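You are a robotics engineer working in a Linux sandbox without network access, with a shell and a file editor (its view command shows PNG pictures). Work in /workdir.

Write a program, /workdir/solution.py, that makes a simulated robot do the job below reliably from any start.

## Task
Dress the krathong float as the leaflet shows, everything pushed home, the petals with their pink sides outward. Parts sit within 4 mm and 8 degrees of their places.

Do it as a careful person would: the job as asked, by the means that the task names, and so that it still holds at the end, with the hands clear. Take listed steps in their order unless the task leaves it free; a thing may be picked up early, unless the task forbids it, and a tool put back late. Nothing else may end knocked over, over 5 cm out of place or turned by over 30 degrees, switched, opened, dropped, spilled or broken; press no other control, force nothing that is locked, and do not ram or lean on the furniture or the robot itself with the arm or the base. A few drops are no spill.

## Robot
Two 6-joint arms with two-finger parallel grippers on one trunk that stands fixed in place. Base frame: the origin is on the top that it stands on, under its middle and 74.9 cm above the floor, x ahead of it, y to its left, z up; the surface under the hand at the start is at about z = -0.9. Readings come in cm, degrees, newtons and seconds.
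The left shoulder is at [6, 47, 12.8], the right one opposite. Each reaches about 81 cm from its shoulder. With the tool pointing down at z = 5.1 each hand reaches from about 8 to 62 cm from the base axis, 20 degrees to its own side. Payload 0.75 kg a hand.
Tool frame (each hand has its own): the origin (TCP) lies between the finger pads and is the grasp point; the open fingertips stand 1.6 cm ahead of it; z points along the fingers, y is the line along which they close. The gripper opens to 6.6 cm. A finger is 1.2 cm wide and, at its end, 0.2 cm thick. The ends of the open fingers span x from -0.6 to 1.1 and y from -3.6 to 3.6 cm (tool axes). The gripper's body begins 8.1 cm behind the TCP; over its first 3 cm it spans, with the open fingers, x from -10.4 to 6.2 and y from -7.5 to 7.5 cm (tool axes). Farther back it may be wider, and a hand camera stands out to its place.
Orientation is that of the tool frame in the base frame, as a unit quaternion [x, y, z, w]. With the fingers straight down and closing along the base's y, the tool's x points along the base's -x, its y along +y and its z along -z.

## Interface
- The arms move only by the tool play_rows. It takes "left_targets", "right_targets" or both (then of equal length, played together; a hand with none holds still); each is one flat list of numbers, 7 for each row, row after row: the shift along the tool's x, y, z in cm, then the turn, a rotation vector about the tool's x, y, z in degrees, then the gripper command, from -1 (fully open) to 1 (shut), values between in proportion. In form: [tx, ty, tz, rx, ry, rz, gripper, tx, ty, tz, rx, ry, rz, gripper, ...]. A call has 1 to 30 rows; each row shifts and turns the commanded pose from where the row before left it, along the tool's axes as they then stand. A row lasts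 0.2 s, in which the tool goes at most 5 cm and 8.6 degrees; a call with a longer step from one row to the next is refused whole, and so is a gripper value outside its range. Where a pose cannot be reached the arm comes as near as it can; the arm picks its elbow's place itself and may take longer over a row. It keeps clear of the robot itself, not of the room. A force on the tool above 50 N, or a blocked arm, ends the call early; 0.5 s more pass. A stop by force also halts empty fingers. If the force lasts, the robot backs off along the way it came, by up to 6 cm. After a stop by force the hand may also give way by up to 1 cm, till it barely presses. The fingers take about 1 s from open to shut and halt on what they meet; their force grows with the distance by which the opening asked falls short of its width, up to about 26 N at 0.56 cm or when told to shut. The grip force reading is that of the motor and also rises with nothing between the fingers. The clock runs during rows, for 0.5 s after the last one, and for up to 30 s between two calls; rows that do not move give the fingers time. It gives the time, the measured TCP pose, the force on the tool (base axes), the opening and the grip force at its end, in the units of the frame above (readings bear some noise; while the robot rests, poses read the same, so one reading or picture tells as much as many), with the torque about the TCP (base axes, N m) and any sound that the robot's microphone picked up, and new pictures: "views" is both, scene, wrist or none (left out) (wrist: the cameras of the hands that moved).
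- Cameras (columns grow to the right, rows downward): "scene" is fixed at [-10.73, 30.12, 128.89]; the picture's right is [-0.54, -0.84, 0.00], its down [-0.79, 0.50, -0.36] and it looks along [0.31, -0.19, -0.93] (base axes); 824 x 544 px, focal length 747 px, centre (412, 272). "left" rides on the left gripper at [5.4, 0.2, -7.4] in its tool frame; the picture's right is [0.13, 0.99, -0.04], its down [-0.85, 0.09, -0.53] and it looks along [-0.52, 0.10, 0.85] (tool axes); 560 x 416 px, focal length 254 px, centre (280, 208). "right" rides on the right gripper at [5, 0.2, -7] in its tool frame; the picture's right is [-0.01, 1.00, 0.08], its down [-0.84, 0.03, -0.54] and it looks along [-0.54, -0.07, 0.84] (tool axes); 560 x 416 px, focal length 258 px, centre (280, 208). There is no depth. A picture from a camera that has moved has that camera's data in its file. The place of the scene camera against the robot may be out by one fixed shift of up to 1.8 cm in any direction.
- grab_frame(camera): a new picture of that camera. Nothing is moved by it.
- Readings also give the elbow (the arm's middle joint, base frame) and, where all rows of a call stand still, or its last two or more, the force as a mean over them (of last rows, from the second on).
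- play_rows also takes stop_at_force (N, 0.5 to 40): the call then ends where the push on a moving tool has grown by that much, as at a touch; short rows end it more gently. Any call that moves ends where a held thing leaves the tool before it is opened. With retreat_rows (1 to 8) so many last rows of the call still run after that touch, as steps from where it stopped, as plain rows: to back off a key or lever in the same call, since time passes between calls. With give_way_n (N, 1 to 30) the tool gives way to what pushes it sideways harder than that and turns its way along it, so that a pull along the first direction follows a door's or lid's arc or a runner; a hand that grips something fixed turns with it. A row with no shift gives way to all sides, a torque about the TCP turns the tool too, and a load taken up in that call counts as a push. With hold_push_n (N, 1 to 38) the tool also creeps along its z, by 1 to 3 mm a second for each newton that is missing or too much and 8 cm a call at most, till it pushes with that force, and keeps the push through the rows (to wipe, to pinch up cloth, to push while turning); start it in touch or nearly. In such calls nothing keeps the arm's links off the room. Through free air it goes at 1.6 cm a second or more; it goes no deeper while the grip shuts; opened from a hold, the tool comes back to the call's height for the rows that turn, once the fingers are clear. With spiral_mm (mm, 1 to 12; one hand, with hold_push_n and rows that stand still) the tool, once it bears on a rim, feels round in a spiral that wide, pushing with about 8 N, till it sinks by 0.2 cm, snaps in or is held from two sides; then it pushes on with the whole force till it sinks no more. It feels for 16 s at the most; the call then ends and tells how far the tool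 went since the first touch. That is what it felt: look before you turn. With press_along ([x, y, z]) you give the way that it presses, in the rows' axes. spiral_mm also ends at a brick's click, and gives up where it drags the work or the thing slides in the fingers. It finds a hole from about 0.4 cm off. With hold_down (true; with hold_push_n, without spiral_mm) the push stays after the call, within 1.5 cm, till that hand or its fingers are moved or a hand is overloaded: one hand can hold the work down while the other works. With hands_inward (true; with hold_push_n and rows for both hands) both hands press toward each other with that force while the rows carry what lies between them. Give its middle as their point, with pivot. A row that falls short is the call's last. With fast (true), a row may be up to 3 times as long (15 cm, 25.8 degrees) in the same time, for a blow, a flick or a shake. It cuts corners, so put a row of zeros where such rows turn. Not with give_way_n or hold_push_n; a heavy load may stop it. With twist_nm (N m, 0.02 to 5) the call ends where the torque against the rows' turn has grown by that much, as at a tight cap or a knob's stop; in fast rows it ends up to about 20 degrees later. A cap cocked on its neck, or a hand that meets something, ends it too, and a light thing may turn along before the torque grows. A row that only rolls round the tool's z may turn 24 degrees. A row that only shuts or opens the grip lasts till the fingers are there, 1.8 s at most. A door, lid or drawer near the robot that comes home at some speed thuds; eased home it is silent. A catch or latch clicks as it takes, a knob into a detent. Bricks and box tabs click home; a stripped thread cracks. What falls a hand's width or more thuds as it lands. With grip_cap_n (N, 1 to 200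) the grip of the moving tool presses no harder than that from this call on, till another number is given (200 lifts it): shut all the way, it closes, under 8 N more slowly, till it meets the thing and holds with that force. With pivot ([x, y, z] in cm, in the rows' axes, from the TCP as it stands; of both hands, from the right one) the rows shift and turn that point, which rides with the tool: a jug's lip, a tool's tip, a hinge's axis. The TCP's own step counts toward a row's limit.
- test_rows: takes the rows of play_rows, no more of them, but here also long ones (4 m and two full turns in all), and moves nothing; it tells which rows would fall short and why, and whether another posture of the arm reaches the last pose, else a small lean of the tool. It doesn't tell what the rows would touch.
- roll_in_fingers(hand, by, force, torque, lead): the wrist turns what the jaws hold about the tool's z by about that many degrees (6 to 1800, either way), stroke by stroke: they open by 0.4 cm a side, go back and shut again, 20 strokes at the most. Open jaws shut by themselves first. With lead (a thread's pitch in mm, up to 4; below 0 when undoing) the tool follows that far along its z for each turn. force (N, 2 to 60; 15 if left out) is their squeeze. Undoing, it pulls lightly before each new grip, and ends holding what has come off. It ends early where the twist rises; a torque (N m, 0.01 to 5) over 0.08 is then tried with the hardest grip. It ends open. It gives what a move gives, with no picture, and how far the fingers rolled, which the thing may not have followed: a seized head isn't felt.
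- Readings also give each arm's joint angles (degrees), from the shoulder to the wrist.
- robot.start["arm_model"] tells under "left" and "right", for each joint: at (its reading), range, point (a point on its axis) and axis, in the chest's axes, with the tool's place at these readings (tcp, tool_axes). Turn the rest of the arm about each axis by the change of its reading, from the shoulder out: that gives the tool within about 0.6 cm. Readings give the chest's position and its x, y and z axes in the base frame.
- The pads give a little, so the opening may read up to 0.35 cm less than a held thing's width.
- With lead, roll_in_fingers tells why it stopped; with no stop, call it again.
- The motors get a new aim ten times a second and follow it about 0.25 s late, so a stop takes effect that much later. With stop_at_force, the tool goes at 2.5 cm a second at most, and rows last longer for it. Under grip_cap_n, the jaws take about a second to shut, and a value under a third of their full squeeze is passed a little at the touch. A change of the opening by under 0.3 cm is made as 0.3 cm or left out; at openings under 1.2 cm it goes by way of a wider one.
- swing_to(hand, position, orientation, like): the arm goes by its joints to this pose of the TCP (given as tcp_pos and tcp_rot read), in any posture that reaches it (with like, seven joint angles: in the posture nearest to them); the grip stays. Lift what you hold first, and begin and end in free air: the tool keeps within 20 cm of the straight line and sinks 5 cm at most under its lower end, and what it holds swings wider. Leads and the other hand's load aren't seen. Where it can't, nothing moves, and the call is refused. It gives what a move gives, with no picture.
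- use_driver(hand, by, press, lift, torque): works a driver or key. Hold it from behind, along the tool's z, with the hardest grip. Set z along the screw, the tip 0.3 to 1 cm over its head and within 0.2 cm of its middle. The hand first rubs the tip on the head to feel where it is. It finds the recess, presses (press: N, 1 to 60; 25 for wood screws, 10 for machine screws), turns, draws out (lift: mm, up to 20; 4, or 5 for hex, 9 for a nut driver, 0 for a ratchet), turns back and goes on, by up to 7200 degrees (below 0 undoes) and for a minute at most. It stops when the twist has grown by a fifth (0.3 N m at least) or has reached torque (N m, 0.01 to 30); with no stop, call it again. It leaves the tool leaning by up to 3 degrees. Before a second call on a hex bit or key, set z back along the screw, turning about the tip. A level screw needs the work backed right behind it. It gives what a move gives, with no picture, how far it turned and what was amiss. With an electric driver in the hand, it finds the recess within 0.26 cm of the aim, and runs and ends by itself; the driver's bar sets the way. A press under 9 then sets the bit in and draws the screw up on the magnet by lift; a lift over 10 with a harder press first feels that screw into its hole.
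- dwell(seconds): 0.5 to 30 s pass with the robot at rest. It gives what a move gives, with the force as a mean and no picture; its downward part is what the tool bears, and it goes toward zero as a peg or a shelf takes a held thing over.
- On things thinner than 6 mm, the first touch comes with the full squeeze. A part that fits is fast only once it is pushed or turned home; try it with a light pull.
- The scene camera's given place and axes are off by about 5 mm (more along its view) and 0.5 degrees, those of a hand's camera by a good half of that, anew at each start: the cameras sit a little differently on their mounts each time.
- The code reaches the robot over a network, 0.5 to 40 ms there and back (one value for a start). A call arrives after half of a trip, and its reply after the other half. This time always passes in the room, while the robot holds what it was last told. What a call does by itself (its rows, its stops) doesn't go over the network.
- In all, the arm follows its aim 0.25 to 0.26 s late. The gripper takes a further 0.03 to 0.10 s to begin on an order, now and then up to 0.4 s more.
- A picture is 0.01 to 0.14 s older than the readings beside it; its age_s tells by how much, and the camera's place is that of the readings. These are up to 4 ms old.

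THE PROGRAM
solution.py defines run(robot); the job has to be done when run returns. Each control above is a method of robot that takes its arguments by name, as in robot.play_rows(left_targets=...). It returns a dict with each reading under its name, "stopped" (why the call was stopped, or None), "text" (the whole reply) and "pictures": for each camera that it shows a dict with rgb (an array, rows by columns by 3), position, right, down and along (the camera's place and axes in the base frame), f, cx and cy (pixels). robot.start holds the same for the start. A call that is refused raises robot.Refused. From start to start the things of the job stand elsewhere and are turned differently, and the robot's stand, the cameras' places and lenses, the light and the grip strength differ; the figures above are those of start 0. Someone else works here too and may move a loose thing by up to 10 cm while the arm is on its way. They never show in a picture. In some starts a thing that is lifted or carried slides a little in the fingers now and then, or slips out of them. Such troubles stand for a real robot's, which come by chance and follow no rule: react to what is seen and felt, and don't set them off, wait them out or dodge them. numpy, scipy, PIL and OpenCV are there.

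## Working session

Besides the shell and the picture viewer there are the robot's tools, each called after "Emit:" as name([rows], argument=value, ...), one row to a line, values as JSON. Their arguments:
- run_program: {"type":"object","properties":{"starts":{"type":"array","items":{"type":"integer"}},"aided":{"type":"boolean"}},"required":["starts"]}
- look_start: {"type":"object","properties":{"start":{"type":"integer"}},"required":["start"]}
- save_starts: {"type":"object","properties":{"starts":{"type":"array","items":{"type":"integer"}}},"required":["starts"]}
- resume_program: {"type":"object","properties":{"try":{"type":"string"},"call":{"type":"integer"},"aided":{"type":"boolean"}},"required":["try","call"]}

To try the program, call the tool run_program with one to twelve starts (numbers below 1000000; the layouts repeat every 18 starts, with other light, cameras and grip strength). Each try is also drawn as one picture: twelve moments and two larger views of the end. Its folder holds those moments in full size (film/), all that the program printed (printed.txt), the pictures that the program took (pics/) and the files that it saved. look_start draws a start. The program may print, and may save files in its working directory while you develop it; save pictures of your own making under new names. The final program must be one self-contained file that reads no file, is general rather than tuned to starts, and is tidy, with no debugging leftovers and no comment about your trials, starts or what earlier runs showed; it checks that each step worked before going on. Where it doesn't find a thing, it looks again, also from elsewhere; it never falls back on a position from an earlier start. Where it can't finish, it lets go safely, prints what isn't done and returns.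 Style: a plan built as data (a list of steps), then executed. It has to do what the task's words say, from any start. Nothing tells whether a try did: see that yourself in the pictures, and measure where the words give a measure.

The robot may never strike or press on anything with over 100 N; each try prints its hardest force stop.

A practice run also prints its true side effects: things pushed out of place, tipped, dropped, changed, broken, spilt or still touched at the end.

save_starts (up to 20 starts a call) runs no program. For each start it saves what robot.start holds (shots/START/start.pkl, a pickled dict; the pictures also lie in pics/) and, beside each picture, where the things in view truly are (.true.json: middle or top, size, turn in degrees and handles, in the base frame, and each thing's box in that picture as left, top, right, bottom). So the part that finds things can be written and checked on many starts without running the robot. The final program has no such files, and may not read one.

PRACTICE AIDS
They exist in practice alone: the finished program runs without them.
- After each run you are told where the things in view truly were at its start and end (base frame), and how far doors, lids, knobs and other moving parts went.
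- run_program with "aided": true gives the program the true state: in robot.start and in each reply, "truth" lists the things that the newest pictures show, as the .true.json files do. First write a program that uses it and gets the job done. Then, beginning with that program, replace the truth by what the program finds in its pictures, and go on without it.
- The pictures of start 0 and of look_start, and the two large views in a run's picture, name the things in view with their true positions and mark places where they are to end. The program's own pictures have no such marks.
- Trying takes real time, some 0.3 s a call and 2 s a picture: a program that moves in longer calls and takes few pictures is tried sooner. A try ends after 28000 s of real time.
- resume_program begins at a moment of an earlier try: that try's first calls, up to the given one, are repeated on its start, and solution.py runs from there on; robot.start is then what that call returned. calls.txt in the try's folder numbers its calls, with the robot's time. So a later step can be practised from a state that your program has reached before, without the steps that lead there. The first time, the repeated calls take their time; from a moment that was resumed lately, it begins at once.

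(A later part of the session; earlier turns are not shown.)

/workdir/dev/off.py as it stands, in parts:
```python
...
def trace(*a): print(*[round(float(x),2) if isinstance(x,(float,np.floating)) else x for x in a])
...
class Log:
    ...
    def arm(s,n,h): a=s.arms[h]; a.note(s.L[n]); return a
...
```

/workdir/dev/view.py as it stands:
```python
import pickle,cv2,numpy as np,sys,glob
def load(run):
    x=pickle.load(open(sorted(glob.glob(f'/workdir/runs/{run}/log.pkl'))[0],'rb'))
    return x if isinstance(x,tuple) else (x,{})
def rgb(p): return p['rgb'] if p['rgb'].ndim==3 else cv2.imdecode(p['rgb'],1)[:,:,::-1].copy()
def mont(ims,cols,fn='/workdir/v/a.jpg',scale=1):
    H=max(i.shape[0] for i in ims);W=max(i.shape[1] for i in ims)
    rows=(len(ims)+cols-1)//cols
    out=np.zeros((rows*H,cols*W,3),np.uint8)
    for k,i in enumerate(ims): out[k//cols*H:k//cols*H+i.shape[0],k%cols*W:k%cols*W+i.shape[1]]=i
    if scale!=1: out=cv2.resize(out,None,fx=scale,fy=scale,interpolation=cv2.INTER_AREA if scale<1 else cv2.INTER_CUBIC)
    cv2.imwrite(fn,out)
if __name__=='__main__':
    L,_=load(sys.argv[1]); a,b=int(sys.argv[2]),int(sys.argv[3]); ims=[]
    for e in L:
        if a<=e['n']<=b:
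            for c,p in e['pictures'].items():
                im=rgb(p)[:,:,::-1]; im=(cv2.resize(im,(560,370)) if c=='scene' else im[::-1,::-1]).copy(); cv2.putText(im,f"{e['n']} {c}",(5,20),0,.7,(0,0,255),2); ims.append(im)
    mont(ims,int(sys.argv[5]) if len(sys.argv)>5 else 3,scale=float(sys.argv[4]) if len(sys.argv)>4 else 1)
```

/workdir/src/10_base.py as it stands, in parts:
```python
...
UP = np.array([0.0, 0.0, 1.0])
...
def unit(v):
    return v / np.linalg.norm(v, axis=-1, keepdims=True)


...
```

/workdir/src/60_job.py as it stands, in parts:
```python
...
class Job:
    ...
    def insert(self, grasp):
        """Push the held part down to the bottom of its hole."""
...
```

```bash
cd /workdir && cat > dev/d5.py <<'E'
exec(open('/workdir/dev/off.py').read())
import re
num=lambda s:np.array(s.split(),float)
SH=[0, 0, 0.1, -0.1, 0, 0.2, -0.2, 0]
d='/workdir/runs/'+sys.argv[1]
lg=Log(sys.argv[1]); C=[]; reg=None; g=''; pk=''
for l in open(d+'/trace.txt'):
    w=l.split(); B=re.findall(r'\[([^\]]*)\]',l)
    if len(w)<3: continue
    if w[2]=='hover': C=[]; reg=[]; n0=int(w[0]); hv=num(B[0]); pk=''; rv=np.zeros(3)
    elif w[2]=='gauge': g='G%s %s'%(num(B[0]),num(B[3]))
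    elif w[2]=='peek': pk='peek'
    elif w[2]=='register' and not C: reg=num(B[0]).astype(int).tolist(); rv=num(B[1])[:3]
    elif w[2]=='creep': C.append((float(w[3]),num(B[0])))
    elif w[2] in('SUNK','MISS') and w[3]==sys.argv[2]:
        h=list(lg.L[n0]['pictures'])[0]; T=lg.arm(n0,h).tool; ex=unit(T[:3,0]*[1,1,0]); ey=np.cross(ex,UP)
        i=next(i for i,c in enumerate(C) if c[0]==-.35 and all(x[0] in(-.35,-.5) for x in C[i:-1])); P=np.array([c[1] for c in C[i-1:-1]]); z=max(.1,P[:,2].min()+.05)
        k=np.argmax(P[:,2]<=z); p=P[k] if k==0 else P[k]+(P[k-1]-P[k])*(z-P[k,2])/(P[k-1,2]-P[k,2])
        print(n0,h[0],w[2],w[4],'x %.2f y %.2f'%(p@ex+SH[int(w[5])],p@ey),'d',w[6],'hov',hv,len(reg),int(w[4]) in reg,rv.round(1),pk,g); g=''
E
python dev/d5.py 016_start183 petal; python dev/d5.py 016_start193 incense
```

```text
357 l MISS 4 x 0.07 y -0.01 d 0.12 hov [-0.01  0.   -0.01] 5 True [0.5 0.2 0.2]  G[ 1.77 -0.9   7.22] [0.49 0.66]
378 l MISS 4 x 0.04 y 0.06 d 0.06 hov [-0.02 -0.02 -0.01] 4 True [-0.2 -0.1  0.2]  G[ 1.86 -0.59  7.2 ] [0.53 0.67]
393 l MISS 4 x 0.03 y -0.03 d 0.05 hov [0.06 0.06 0.  ] 5 True [0.  0.  0.2]  
408 l SUNK 4 x -0.10 y 0.03 d 1.92 hov [-0.   -0.01 -0.01] 5 True [0.1 0.2 0.2]  
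445 l MISS 5 x -0.09 y 0.05 d 0.13 hov [-0.08  0.02 -0.  ] 5 True [-0.1 -0.2  0. ]  G[ 1.88 -1.12  7.37] [0.53 0.65]
465 l MISS 5 x 0.02 y -0.03 d 0.03 hov [-0.03 -0.03  0.01] 5 True [0.1 0.1 0.1]  G[ 1.99 -0.8   7.36] [0.53 0.64]
487 l MISS 5 x 0.18 y 0.04 d -0.1 hov [-0.07 -0.04  0.02] 5 True [-0.   0.1  0.3]  
503 l SUNK 5 x -0.12 y -0.04 d 1.93 hov [-0.05 -0.08 -0.02] 6 True [-0.  -0.   0.2]  
546 r SUNK 7 x -0.01 y 0.03 d 1.83 hov [-0.02  0.04  0.06] 4 True [ 0.7  1.2 -0. ]  G[ 2.25 -1.55  7.04] [0.42 0.6 ]
588 r SUNK 6 x 0.07 y 0.04 d 1.9 hov [ 0.02 -0.05  0.02] 6 True [ 0.1 -0.9  0. ]  G[2.3  1.85 7.02] [0.53 0.59]
631 l MISS 4 x -0.00 y -0.00 d 0.07 hov [ 0.03 -0.01  0.01] 6 True [0.2 0.5 0.2]  G[ 1.57 -0.78  7.3 ] [0.51 0.66]
651 l MISS 4 x 0.01 y 0.05 d 0.04 hov [-0.03 -0.04 -0.01] 6 True [-0.1  0.2  0.1]  G[ 1.65 -0.68  7.34] [0.5  0.66]
678 l MISS 4 x 0.16 y 0.03 d 0.08 hov [ 0.   -0.01  0.01] 6 True [-0.2 -0.1  0.1]  
694 l MISS 4 x -0.10 y -0.01 d 2.89 hov [-0.01 -0.01 -0.  ] 5 True [-0.   0.3  0.2]  
726 l MISS 4 x 0.07 y 0.02 d -0.01 hov [ 0.05 -0.01 -0.02] 6 True [ 0.2 -0.3  0.2]  G[ 1.63 -0.69  7.3 ] [0.49 0.66]
748 l MISS 4 x 0.18 y -0.03 d 0.07 hov [-0.03 -0.02  0.01] 6 True [-0.  -0.   0.1]  
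769 l SUNK 4 x -0.23 y -0.03 d 1.92 hov [0.05 0.05 0.01] 4 True [-0.   0.1  0. ]  
806 l MISS 5 x -0.05 y -0.00 d -0.15 hov [-0.04 -0.04  0.01] 4 True [-0.2 -0.2  0.3]  G[ 1.85 -0.95  7.3 ] [0.46 0.68]
831 l SUNK 5 x 0.02 y -0.04 d 1.98 hov [ 0.02  0.02 -0.  ] 4 True [0.1 0.  0.2]  G[ 1.76 -0.93  7.35] [0.46 0.66]
876 r SUNK 8 x -0.02 y -0.00 d 1.79 hov [ 0.1   0.11 -0.07] 3 True [0.5 0.7 0.4]  G[ 3.12 -2.08  6.68] [0.49 0.64]
920 l MISS 5 x -0.08 y 0.29 d 0.08 hov [ 0.01  0.01 -0.  ] 4 True [-0.4  0.2  0.2]  G[ 1.93 -1.18  7.3 ] [0.55 0.68]
947 l MISS 5 x 0.04 y 0.02 d 0.16 hov [ 0.05 -0.01 -0.02] 4 True [-0.1 -0.   0.2]  G[ 1.92 -1.14  7.36] [0.52 0.67]
971 l SUNK 5 x 0.09 y 0.04 d 1.95 hov [0.04 0.11 0.01] 4 True [-0.   0.2  0.1]  
1031 l MISS 1 x -0.06 y 0.07 d -0.07 hov [-0.   -0.01 -0.03] 0 False [0. 0. 0.]  G[4.92 1.2  5.54] [0.48 0.73]
1065 l MISS 1 x -0.03 y 0.01 d -0.11 hov [ 0.07  0.1  -0.01] 0 False [0. 0. 0.]  G[4.89 0.84 5.56] [0.48 0.72]
1093 l MISS 1 x -0.06 y -0.05 d 0.55 hov [-0.   -0.01 -0.01] 0 False [0. 0. 0.]  
1132 l MISS 1 x -0.12 y 0.11 d -0.09 hov [-0.02 -0.03 -0.  ] 0 False [0. 0. 0.]  
1168 l MISS 1 x -0.00 y 0.03 d -0.02 hov [ 0.    0.03 -0.01] 0 False [0. 0. 0.]  G[4.82 0.85 5.78] [0.47 0.74]
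1185 l MISS 1 x 0.22 y 0.03 d -0.05 hov [-0.01 -0.03  0.  ] 0 False [0. 0. 0.]  
1215 l MISS 1 x -0.19 y 0.06 d -0.03 hov [ 0.01  0.03 -0.01] 0 False [0. 0. 0.]  
1240 l MISS 1 x -0.00 y -0.04 d -0.07 hov [ 0.   -0.01  0.01] 0 False [0. 0. 0.]  G[4.81 0.88 5.73] [0.44 0.72]
1285 l SUNK 1 x -0.00 y 0.03 d 1.84 hov [-0.    0.01  0.  ] 0 False [0. 0. 0.]  G[4.81 0.89 5.68] [0.43 0.72]
1324 l MISS 2 x -0.01 y -0.00 d 0.13 hov [-0.02  0.02  0.01] 3 True [0.  1.2 0.3]  G[2.3  1.68 7.18] [0.37 0.67]
1345 l SUNK 2 x -0.03 y 0.01 d 1.92 hov [ 0.02 -0.01 -0.  ] 4 True [-0.   0.1  0.1]  G[2.42 1.07 7.31] [0.47 0.71]
1383 l MISS 3 x 0.02 y -0.07 d 0.09 hov [-0.03 -0.1   0.02] 5 True [-0.8  1.  -0. ]  G[1.32 1.95 7.38] [0.39 0.69]
1406 l SUNK 3 x 0.01 y -0.01 d 1.89 hov [0.03 0.06 0.  ] 5 True [0.1 0.  0.1]  G[1.43 1.18 7.5 ] [0.47 0.7 ]
972 r MISS 14 x -0.14 y 0.05 d -0.04 hov [ 0.03 -0.03  0.01] 0 False [0. 0. 0.]  G[ 5.01  0.01 10.24] [0.49 0.69]
1000 r MISS 14 x -0.10 y 0.00 d -0.06 hov [ 0.04 -0.04 -0.  ] 0 False [0. 0. 0.]  G[ 4.88  0.   10.27] [0.49 0.69]
1023 r MISS 14 x 0.11 y -0.06 d -0.06 hov [-0.02  0.   -0.01] 0 False [0. 0. 0.]  
1047 r MISS 14 x -0.21 y 0.12 d -0.04 hov [ 0.01 -0.    0.03] 0 False [0. 0. 0.]  
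1069 r MISS 14 x -0.04 y 0.03 d -0.03 hov [ 0.04 -0.05  0.03] 0 False [0. 0. 0.]  G[ 4.57  0.01 10.41] [0.5 0.7]
1086 r MISS 14 x 0.11 y -0.03 d -0.02 hov [ 0.01 -0.01  0.02] 0 False [0. 0. 0.]  
1124 r MISS 14 x -0.26 y 0.08 d 0.01 hov [-0.  0. -0.] 0 False [0. 0. 0.]  
1146 r MISS 14 x -0.10 y 0.06 d -0.09 hov [ 0.03 -0.05 -0.  ] 0 False [0. 0. 0.]  G[ 4.14 -0.01 10.56] [0.51 0.69]
1183 r SUNK 14 x 0.00 y -0.00 d 1.67 hov [ 0.02 -0.    0.03] 2 True [-0.1 -0.7 -0. ] peek G[ 4.1  -0.02 10.58] [0.49 0.69]
1239 r MISS 15 x -0.04 y 0.06 d -0.13 hov [ 0.12 -0.1   0.11] 0 False [0. 0. 0.]  G[ 4.58 -0.01 10.35] [0.51 0.7 ]
1259 r MISS 15 x 0.06 y 0.02 d -0.06 hov [ 0.11 -0.12  0.06] 0 False [0. 0. 0.]  G[ 4.61 -0.   10.4 ] [0.49 0.69]
1276 r MISS 15 x -0.03 y 0.04 d -0.04 hov [ 0.05 -0.04  0.02] 0 False [0. 0. 0.]  
1292 r MISS 15 x -0.10 y 0.09 d -0.03 hov [ 0.02 -0.02  0.  ] 0 False [0. 0. 0.]  
1314 r MISS 15 x -0.02 y 0.05 d -0.09 hov [ 0.07 -0.12 -0.  ] 0 False [0. 0. 0.]  G[ 4.38  0.01 10.53] [0.49 0.69]
1339 r MISS 15 x 0.06 y 0.02 d -0.05 hov [ 0.04 -0.04  0.03] 0 False [0. 0. 0.]  
1354 r MISS 15 x -0.21 y 0.02 d -0.06 hov [-0.01 -0.01 -0.04] 0 False [0. 0. 0.]  
1376 r MISS 15 x -0.05 y -0.07 d -0.07 hov [ 0.07 -0.08  0.03] 1 True [-0.8 -1.5 -0. ] peek G[ 3.78 -0.01 10.74] [0.49 0.69]
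1409 r SUNK 15 x -0.02 y 0.01 d 1.72 hov [ 0.03 -0.05  0.02] 2 True [-0.1 -0.7  0. ] peek G[ 3.69 -0.02 10.78] [0.48 0.69]
1459 r MISS 16 x 0.02 y 0.02 d -0.49 hov [ 0.   -0.03 -0.05] 1 True [-0.3 -0.9 -0. ] peek G[ 4.03 -0.01 10.75] [0.49 0.7 ]
1491 r MISS 16 x -0.00 y -0.00 d -0.08 hov [ 0.04 -0.05  0.03] 0 False [0. 0. 0.]  G[ 4.03 -0.   10.7 ] [0.5 0.7]
1507 r MISS 16 x 0.03 y 0.06 d -0.07 hov [-0.  0. -0.] 0 False [0. 0. 0.]  
1524 r MISS 16 x -0.02 y -0.02 d -0.06 hov [-0.04  0.05 -0.01] 0 False [0. 0. 0.]  
1546 r SUNK 16 x -0.04 y -0.05 d 1.87 hov [ 0.   -0.02 -0.01] 1 True [-0.4 -1.  -0. ] peek G[ 3.66 -0.02 10.8 ] [0.49 0.69]
```

```bash
cd /workdir && t=runs/016_start195/trace.txt; awk '$1>=335 && $1<=410' $t | grep -vE "seated|STEP" | cut -c1-130 | awk '!/creep/ || ($1>345 && $1<375)'; echo ...; awk '$1>=950 && $1<=1005' $t | grep -vE "seated|STEP|stage" | cut -c1-130 | awk '!/creep/ || ($1>955)' | head -60
```

```text
349 612 gauge petal [4.04 0.95 6.09] [ 0.17 -1.08  0.11] [ 9.27 -0.02 -5.32] [0.43 0.66] 0.75 1
353 623 hover [-0.   -0.01  0.01] [0.55 0.66] 0.75
353 623 peek [4.  0.  0.5]
355 626 register [ 6 15  5] [0.23 1.5  0.11 0.04 0.03 0.1 ] 0.11
358 629 creep -0.63 [-0.01 -0.03  2.3 ] [2.1 0.2 3.5] 0.75
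359 630 creep -0.49 [ 0.03 -0.    1.85] [ 1.2 -0.2  3.7] 0.75
360 631 creep -0.5 [-0.02 -0.04  1.34] [ 1.8 -0.1  4.4] 0.75
361 632 creep -0.5 [ 0.04 -0.06  0.8 ] [1.7 0.2 5.1] 0.75
362 632 creep -0.45 [ 0.02 -0.02  0.36] [ 2.  -0.2  4.2] 0.75
363 633 creep -0.35 [ 0.02 -0.01  0.03] [1.4 1.  4.5] 0.75
364 634 creep -0.35 [ 0.01  0.08 -0.32] [ 2.4 -1.   3.9] 0.75
365 634 creep -0.35 [ 0.02  0.07 -0.69] [1.6 1.  4.7] 0.75
366 635 creep -0.5 [-0.04 -0.   -1.27] [1.1 0.2 3.2] 0.75
367 636 creep -0.5 [-0.05 -0.02 -1.78] [ 0.7 -0.8  4.1] 0.75
368 637 creep -0.5 [ 0.02  0.11 -1.81] [ 1.7 -0.7  8.6] 0.75
369 637 creep -0.5 [ 0.06  0.32 -1.83] [ 2.8 -0.6 15.3] 0.75
370 638 creep 0.86 [-0.1  -0.11 -0.02] [-3.7 -2.8  4.6] 0.75
370 638 SUNK petal 6 0 1.83
373 642 register [15  5] [ 0.97  2.34  0.31  0.    0.01 -0.1 ] 0.04
373 642 part petal 6 [ 0.11 -0.04 -0.25] [ 3.93 -0.09  5.27] [0.5  0.36]
378 656 register [7] [ 1.72  2.56  0.03 -0.   -0.    0.19] 0.02
378 656 part petal 6 [-0.08 -0.09  0.03] [0.55 0.68 0.51] [0.45 0.31]
382 661 grip 0.75
395 674 gauge petal [ 4.05 -0.62  6.09] [0.13 1.37 0.18] [-11.42   0.83   6.54] [0.48 0.68] 0.75 2.5
400 685 hover [ 0.02 -0.01  0.  ] [0.59 0.68] 0.75
400 685 register [2] [ 4.26  7.51  0.46  0.03 -0.03  0.24] 0.06
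400 685 TROUBLE the float is not where it was
410 710 locate [39.29 -6.01  2.95] 1.0 12.93 0.68
410 710 stage marigold 0.0 []
410 710 stage petal 28.38 [('r', None, 1, 7.3, 36), ('l', None, 5, 5.0, 35), ('l', None, 2, 5.0, 35), ('r', 5, 6, 7.4, 25), ('l', 
410 710 stage candle 3.1 [('r', None, 0, 8.0, 30)]
410 710 stage incense 9.16 [('r', None, 14, 11.5, 25), ('r', None, 15, 11.5, 25), ('r', None, 16, 11.5, 25)]
...
957 1490 gauge petal [ 0.16 -2.29  7.38] [-0.09 -0.45 -0.03] [ 3.41 -1.52  2.72] [0.44 0.65] 0.61 1
962 1499 hover [-0.   -0.09 -0.04] [0.38 0.64] 0.58
962 1499 register [14 15  0  4 16] [ 0.29  0.14 -0.06  0.    0.01 -0.03] 0.1
963 1500 creep -0.56 [-0.12 -0.06  2.05] [ 0.4 -1.6  4.6] 0.58
964 1501 creep -0.57 [-0.09  0.01  1.47] [ 1.5 -2.4  5.1] 0.58
965 1502 creep -0.56 [ 0.01 -0.02  0.95] [ 1.5 -2.2  5.4] 0.58
966 1502 creep -0.6 [0.03 0.01 0.31] [ 1.9 -1.9  5.1] 0.58
967 1503 creep -0.35 [ 0.05 -0.03 -0.11] [ 0.9 -1.9  3.7] 0.58
968 1504 creep -0.35 [ 0.27 -0.23 -0.16] [ 2.  -4.4  6.9] 0.58
969 1504 creep -0.35 [ 0.14  0.07 -0.75] [ 4.  -6.1  7.7] 0.61
970 1505 creep -0.5 [ 0.11 -0.12 -0.86] [ 1.  -1.   8.7] 0.61
971 1506 creep -0.5 [-0.15  0.18 -1.72] [ 2.5 -2.5  3.6] 0.58
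972 1507 creep -0.5 [-0.2   0.18 -2.3 ] [ 1.5 -0.8  4.3] 0.58
973 1507 creep -0.5 [-0.17  0.04 -2.82] [-0.8  0.3  4.1] 0.58
974 1508 creep 0.0 [ 0.01 -0.01 -0.02] [-0.2  0.8  3. ] 0.58
974 1508 MISS petal 4 1 2.82
975 1509 creep 0.65 [-0.08  0.2  -0.05] [-3.4  5.   1. ] 0.58
976 1509 creep 0.65 [-0.09  0.22  0.36] [-4.9  7.7 -1.9] 0.58
977 1510 creep 0.65 [-0.04  0.17  0.74] [-4.5  8.5 -3.1] 0.58
978 1511 creep 0.65 [0.01 0.12 0.99] [-3.3  6.8 -3.2] 0.58
979 1512 creep 0.65 [-0.    0.08  1.17] [-2.9  4.5 -4.3] 0.58
980 1512 creep 0.65 [-0.1   0.13  1.44] [-1.3  3.  -4.8] 0.58
981 1513 creep 0.65 [-0.06  0.03  1.7 ] [-1.2  0.7 -5.5] 0.58
982 1514 creep 0.65 [-0.08 -0.04  2.43] [-0.6  1.2 -5.6] 0.58
983 1514 creep 0.65 [-0.1  -0.08  2.97] [-0.8  1.  -5.6] 0.58
984 1515 creep 0.65 [-0.02 -0.02  3.67] [ 0.2  0.9 -6.4] 0.58
989 1525 gauge petal [ 0.11 -3.64  6.65] [-0.05 -1.31 -0.72] [15.01  0.87 -4.61] [0.46 0.63] 0.58 1
994 1534 hover [-0.02 -0.01 -0.02] [0.38 0.66] 0.58
994 1534 register [14  0  4] [-5.56  6.72 -0.19 -0.01 -0.01  0.15] 0.16
994 1534 TROUBLE the float is not where it was
1003 1556 locate [39.64 -4.82  2.95] 0.0 2.96 0.45
```

```bash
cd /workdir && awk '$1>=990 && $1<=1004' runs/016_start189/trace.txt | cut -c1-130; grep -h "grip " runs/016_start*/trace.txt | awk '$4<0.7{print $4}' | sort -n | tr '\n' ' '; echo; awk '$1>=1180 && $1<=1210' runs/016_start195/trace.txt | grep -v "seated [mp]" | cut -c1-130; python dev/view.py 016_start195 1195 1207 0.8 3
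```

```text
991 1486 register [15 14] [ 0.03 -0.63 -0.01  0.    0.   -0.15] 0.02
991 1486 part candle 0 [0.   0.01 0.35] [-1.23  1.02  0.  ] [0.54]
991 1486 STEP pick
996 1497 part incense None [-0.06 -0.05  0.02] [1.22 0.42 0.  ] [0.69]
998 1500 creep -0.44 [ 0.08 -0.11  0.34] [0.9 0.4 4.3] 2.36
999 1501 creep -0.34 [ 0.08 -0.14  0.01] [ 1.7 -0.3  3.8] 2.36
1000 1502 creep 0 [ 0.04 -0.04 -0.05] [ 1.4 -0.4  4.5] 2.36
1001 1503 grip 0.06
1003 1507 TROUBLE the fingers missed the incense
1003 1507 STEP wake
0.06 0.31 0.31 0.31 0.32 0.32 0.32 0.32 0.32 0.33 0.33 0.33 0.33 0.34 0.34 0.34 0.34 0.34 0.34 0.34 0.34 0.34 0.34 0.34 0.34 0.35 0.36 0.36 0.36 0.36 0.36 0.36 0.37 0.37 0.37 0.37 0.37 
1180 1791 hover [-0.07  0.04 -0.1 ] [0.52 0.7 ] 0.34
1181 1792 creep -0.62 [0.02 0.03 1.66] [2.6 4.4 3.2] 0.34
1182 1793 creep -0.44 [0.04 0.07 1.35] [2.1 3.6 3.3] 0.34
1183 1794 creep -0.5 [-0.03  0.01  0.83] [1.6 3.6 4.1] 0.34
1184 1794 creep -0.48 [ 0.07 -0.01  0.62] [-1.8 -1.4  1.5] 0.34
1185 1795 creep -0.27 [ 0.03 -0.02  0.54] [1.  1.3 4.6] 0.34
1186 1796 creep -0.19 [ 0.01 -0.05  0.29] [1.2 0.7 3. ] 0.34
1187 1796 creep -0.35 [ 0.06 -0.07 -0.04] [1.7 0.3 4.2] 0.34
1188 1797 creep -0.35 [ 0.14  0.07 -0.16] [1.8 1.7 7.6] 0.34
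1189 1798 creep -0.35 [ 0.39  0.34 -0.21] [ 7.3  7.7 14.6] 0.34
1190 1799 creep -0.35 [ 0.05  0.04 -0.84] [3.1 3.1 8.5] 0.34
1191 1800 creep -0.5 [ 0.06  0.02 -0.95] [ 6.5  6.  13. ] 0.34
1192 1800 creep -0.5 [ 0.   -0.   -1.37] [ 5.9  5.1 12.1] 0.37
1193 1801 creep -0.5 [-0.01 -0.01 -1.42] [ 1.3 -0.3 12.2] 0.34
1194 1802 creep -0.5 [ 0.16  0.18 -1.48] [ 2.7  2.1 14.3] 0.34
1195 1802 creep -0.5 [ 0.03  0.06 -1.82] [ 1.5  1.2 14. ] 0.37
1196 1803 creep 1.37 [-0.45 -0.55 -0.15] [-5.7 -8.1  2.5] 0.34
1196 1803 SUNK incense 14 2 1.82
1196 1803 STEP release
1199 1808 register [15] [-1.36 -0.36 -0.03 -0.   -0.    0.04] 0.01
1199 1808 part incense 14 [-0.04  0.05 -0.17] [1.58 2.43 0.  ] [0.21]
1199 1808 TROUBLE the incense did not stay in its hole
1199 1808 STEP wake
1201 1809 STEP inspect_float
1207 1824 locate [39.55 -4.89  2.95] 0.0 0.0 0.42
1207 1824 seated candle 0 True [-0.04  0.06  0.2 ] 1.12 0.47
1207 1824 seated incense 14 True [ 0.05 -0.1   0.02] 8.74 0.29
1207 1824 seated incense 15 False [0.25 0.03 0.06] 6.45 0.23
1207 1824 seated incense 16 False [-0.15  0.12 -0.11] 2.71 0.23
1207 1824 STEP survey
```

View /workdir/v/a.jpg

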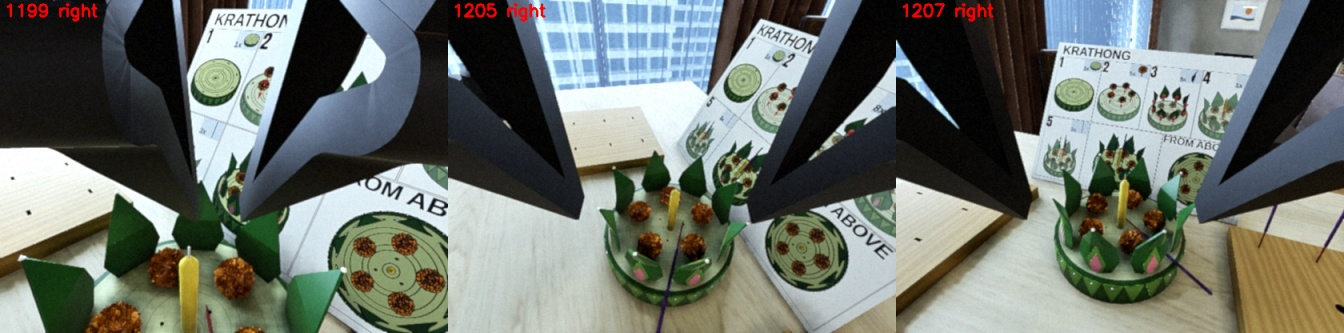

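```bash
cd /workdir && cat > dev/ends.py <<'E'
"""last two pictures of each try of a batch"""
import sys,glob,cv2,os; sys.path.insert(0,'/workdir/dev')
from view import mont
ims=[]
for d in sorted(glob.glob(f'/workdir/runs/{sys.argv[1]}_start*')):
    fs=sorted(glob.glob(d+'/pics/*.png'),key=lambda f:int(os.path.basename(f).split('_')[0]))[-2:]
    for f in fs:
        im=cv2.imread(f)[::-1,::-1][140:410,165:395].copy(); cv2.putText(im,d.split('start')[-1],(3,14),0,.5,(0,0,255),2); ims.append(im)
mont(ims,6)
E
ls runs/016_start195/pics | tail -4; python dev/ends.py 016; grep "seated incense" runs/016_start195/trace.txt | tail -3; for d in runs/016_start*; do grep " seated " $d/trace.txt | tail -17 | awk '{print $NF}' | sort -n | head -1; done | tr '\n' ' '
```

```text
983_right.json
983_right.png
989_left.json
989_left.png
1382 2088 seated incense 14 True [-0.01 -0.09  0.09] 8.02 0.29
1382 2088 seated incense 15 True [ 0.02  0.07 -0.05] 1.9 0.55
1382 2088 seated incense 16 True [ 0.01  0.02 -0.1 ] 2.07 0.62
0.52 0.49 0.31 0.43 0.46 0.48 0.53 0.49 0.53 0.29 0.49 0.44 
```

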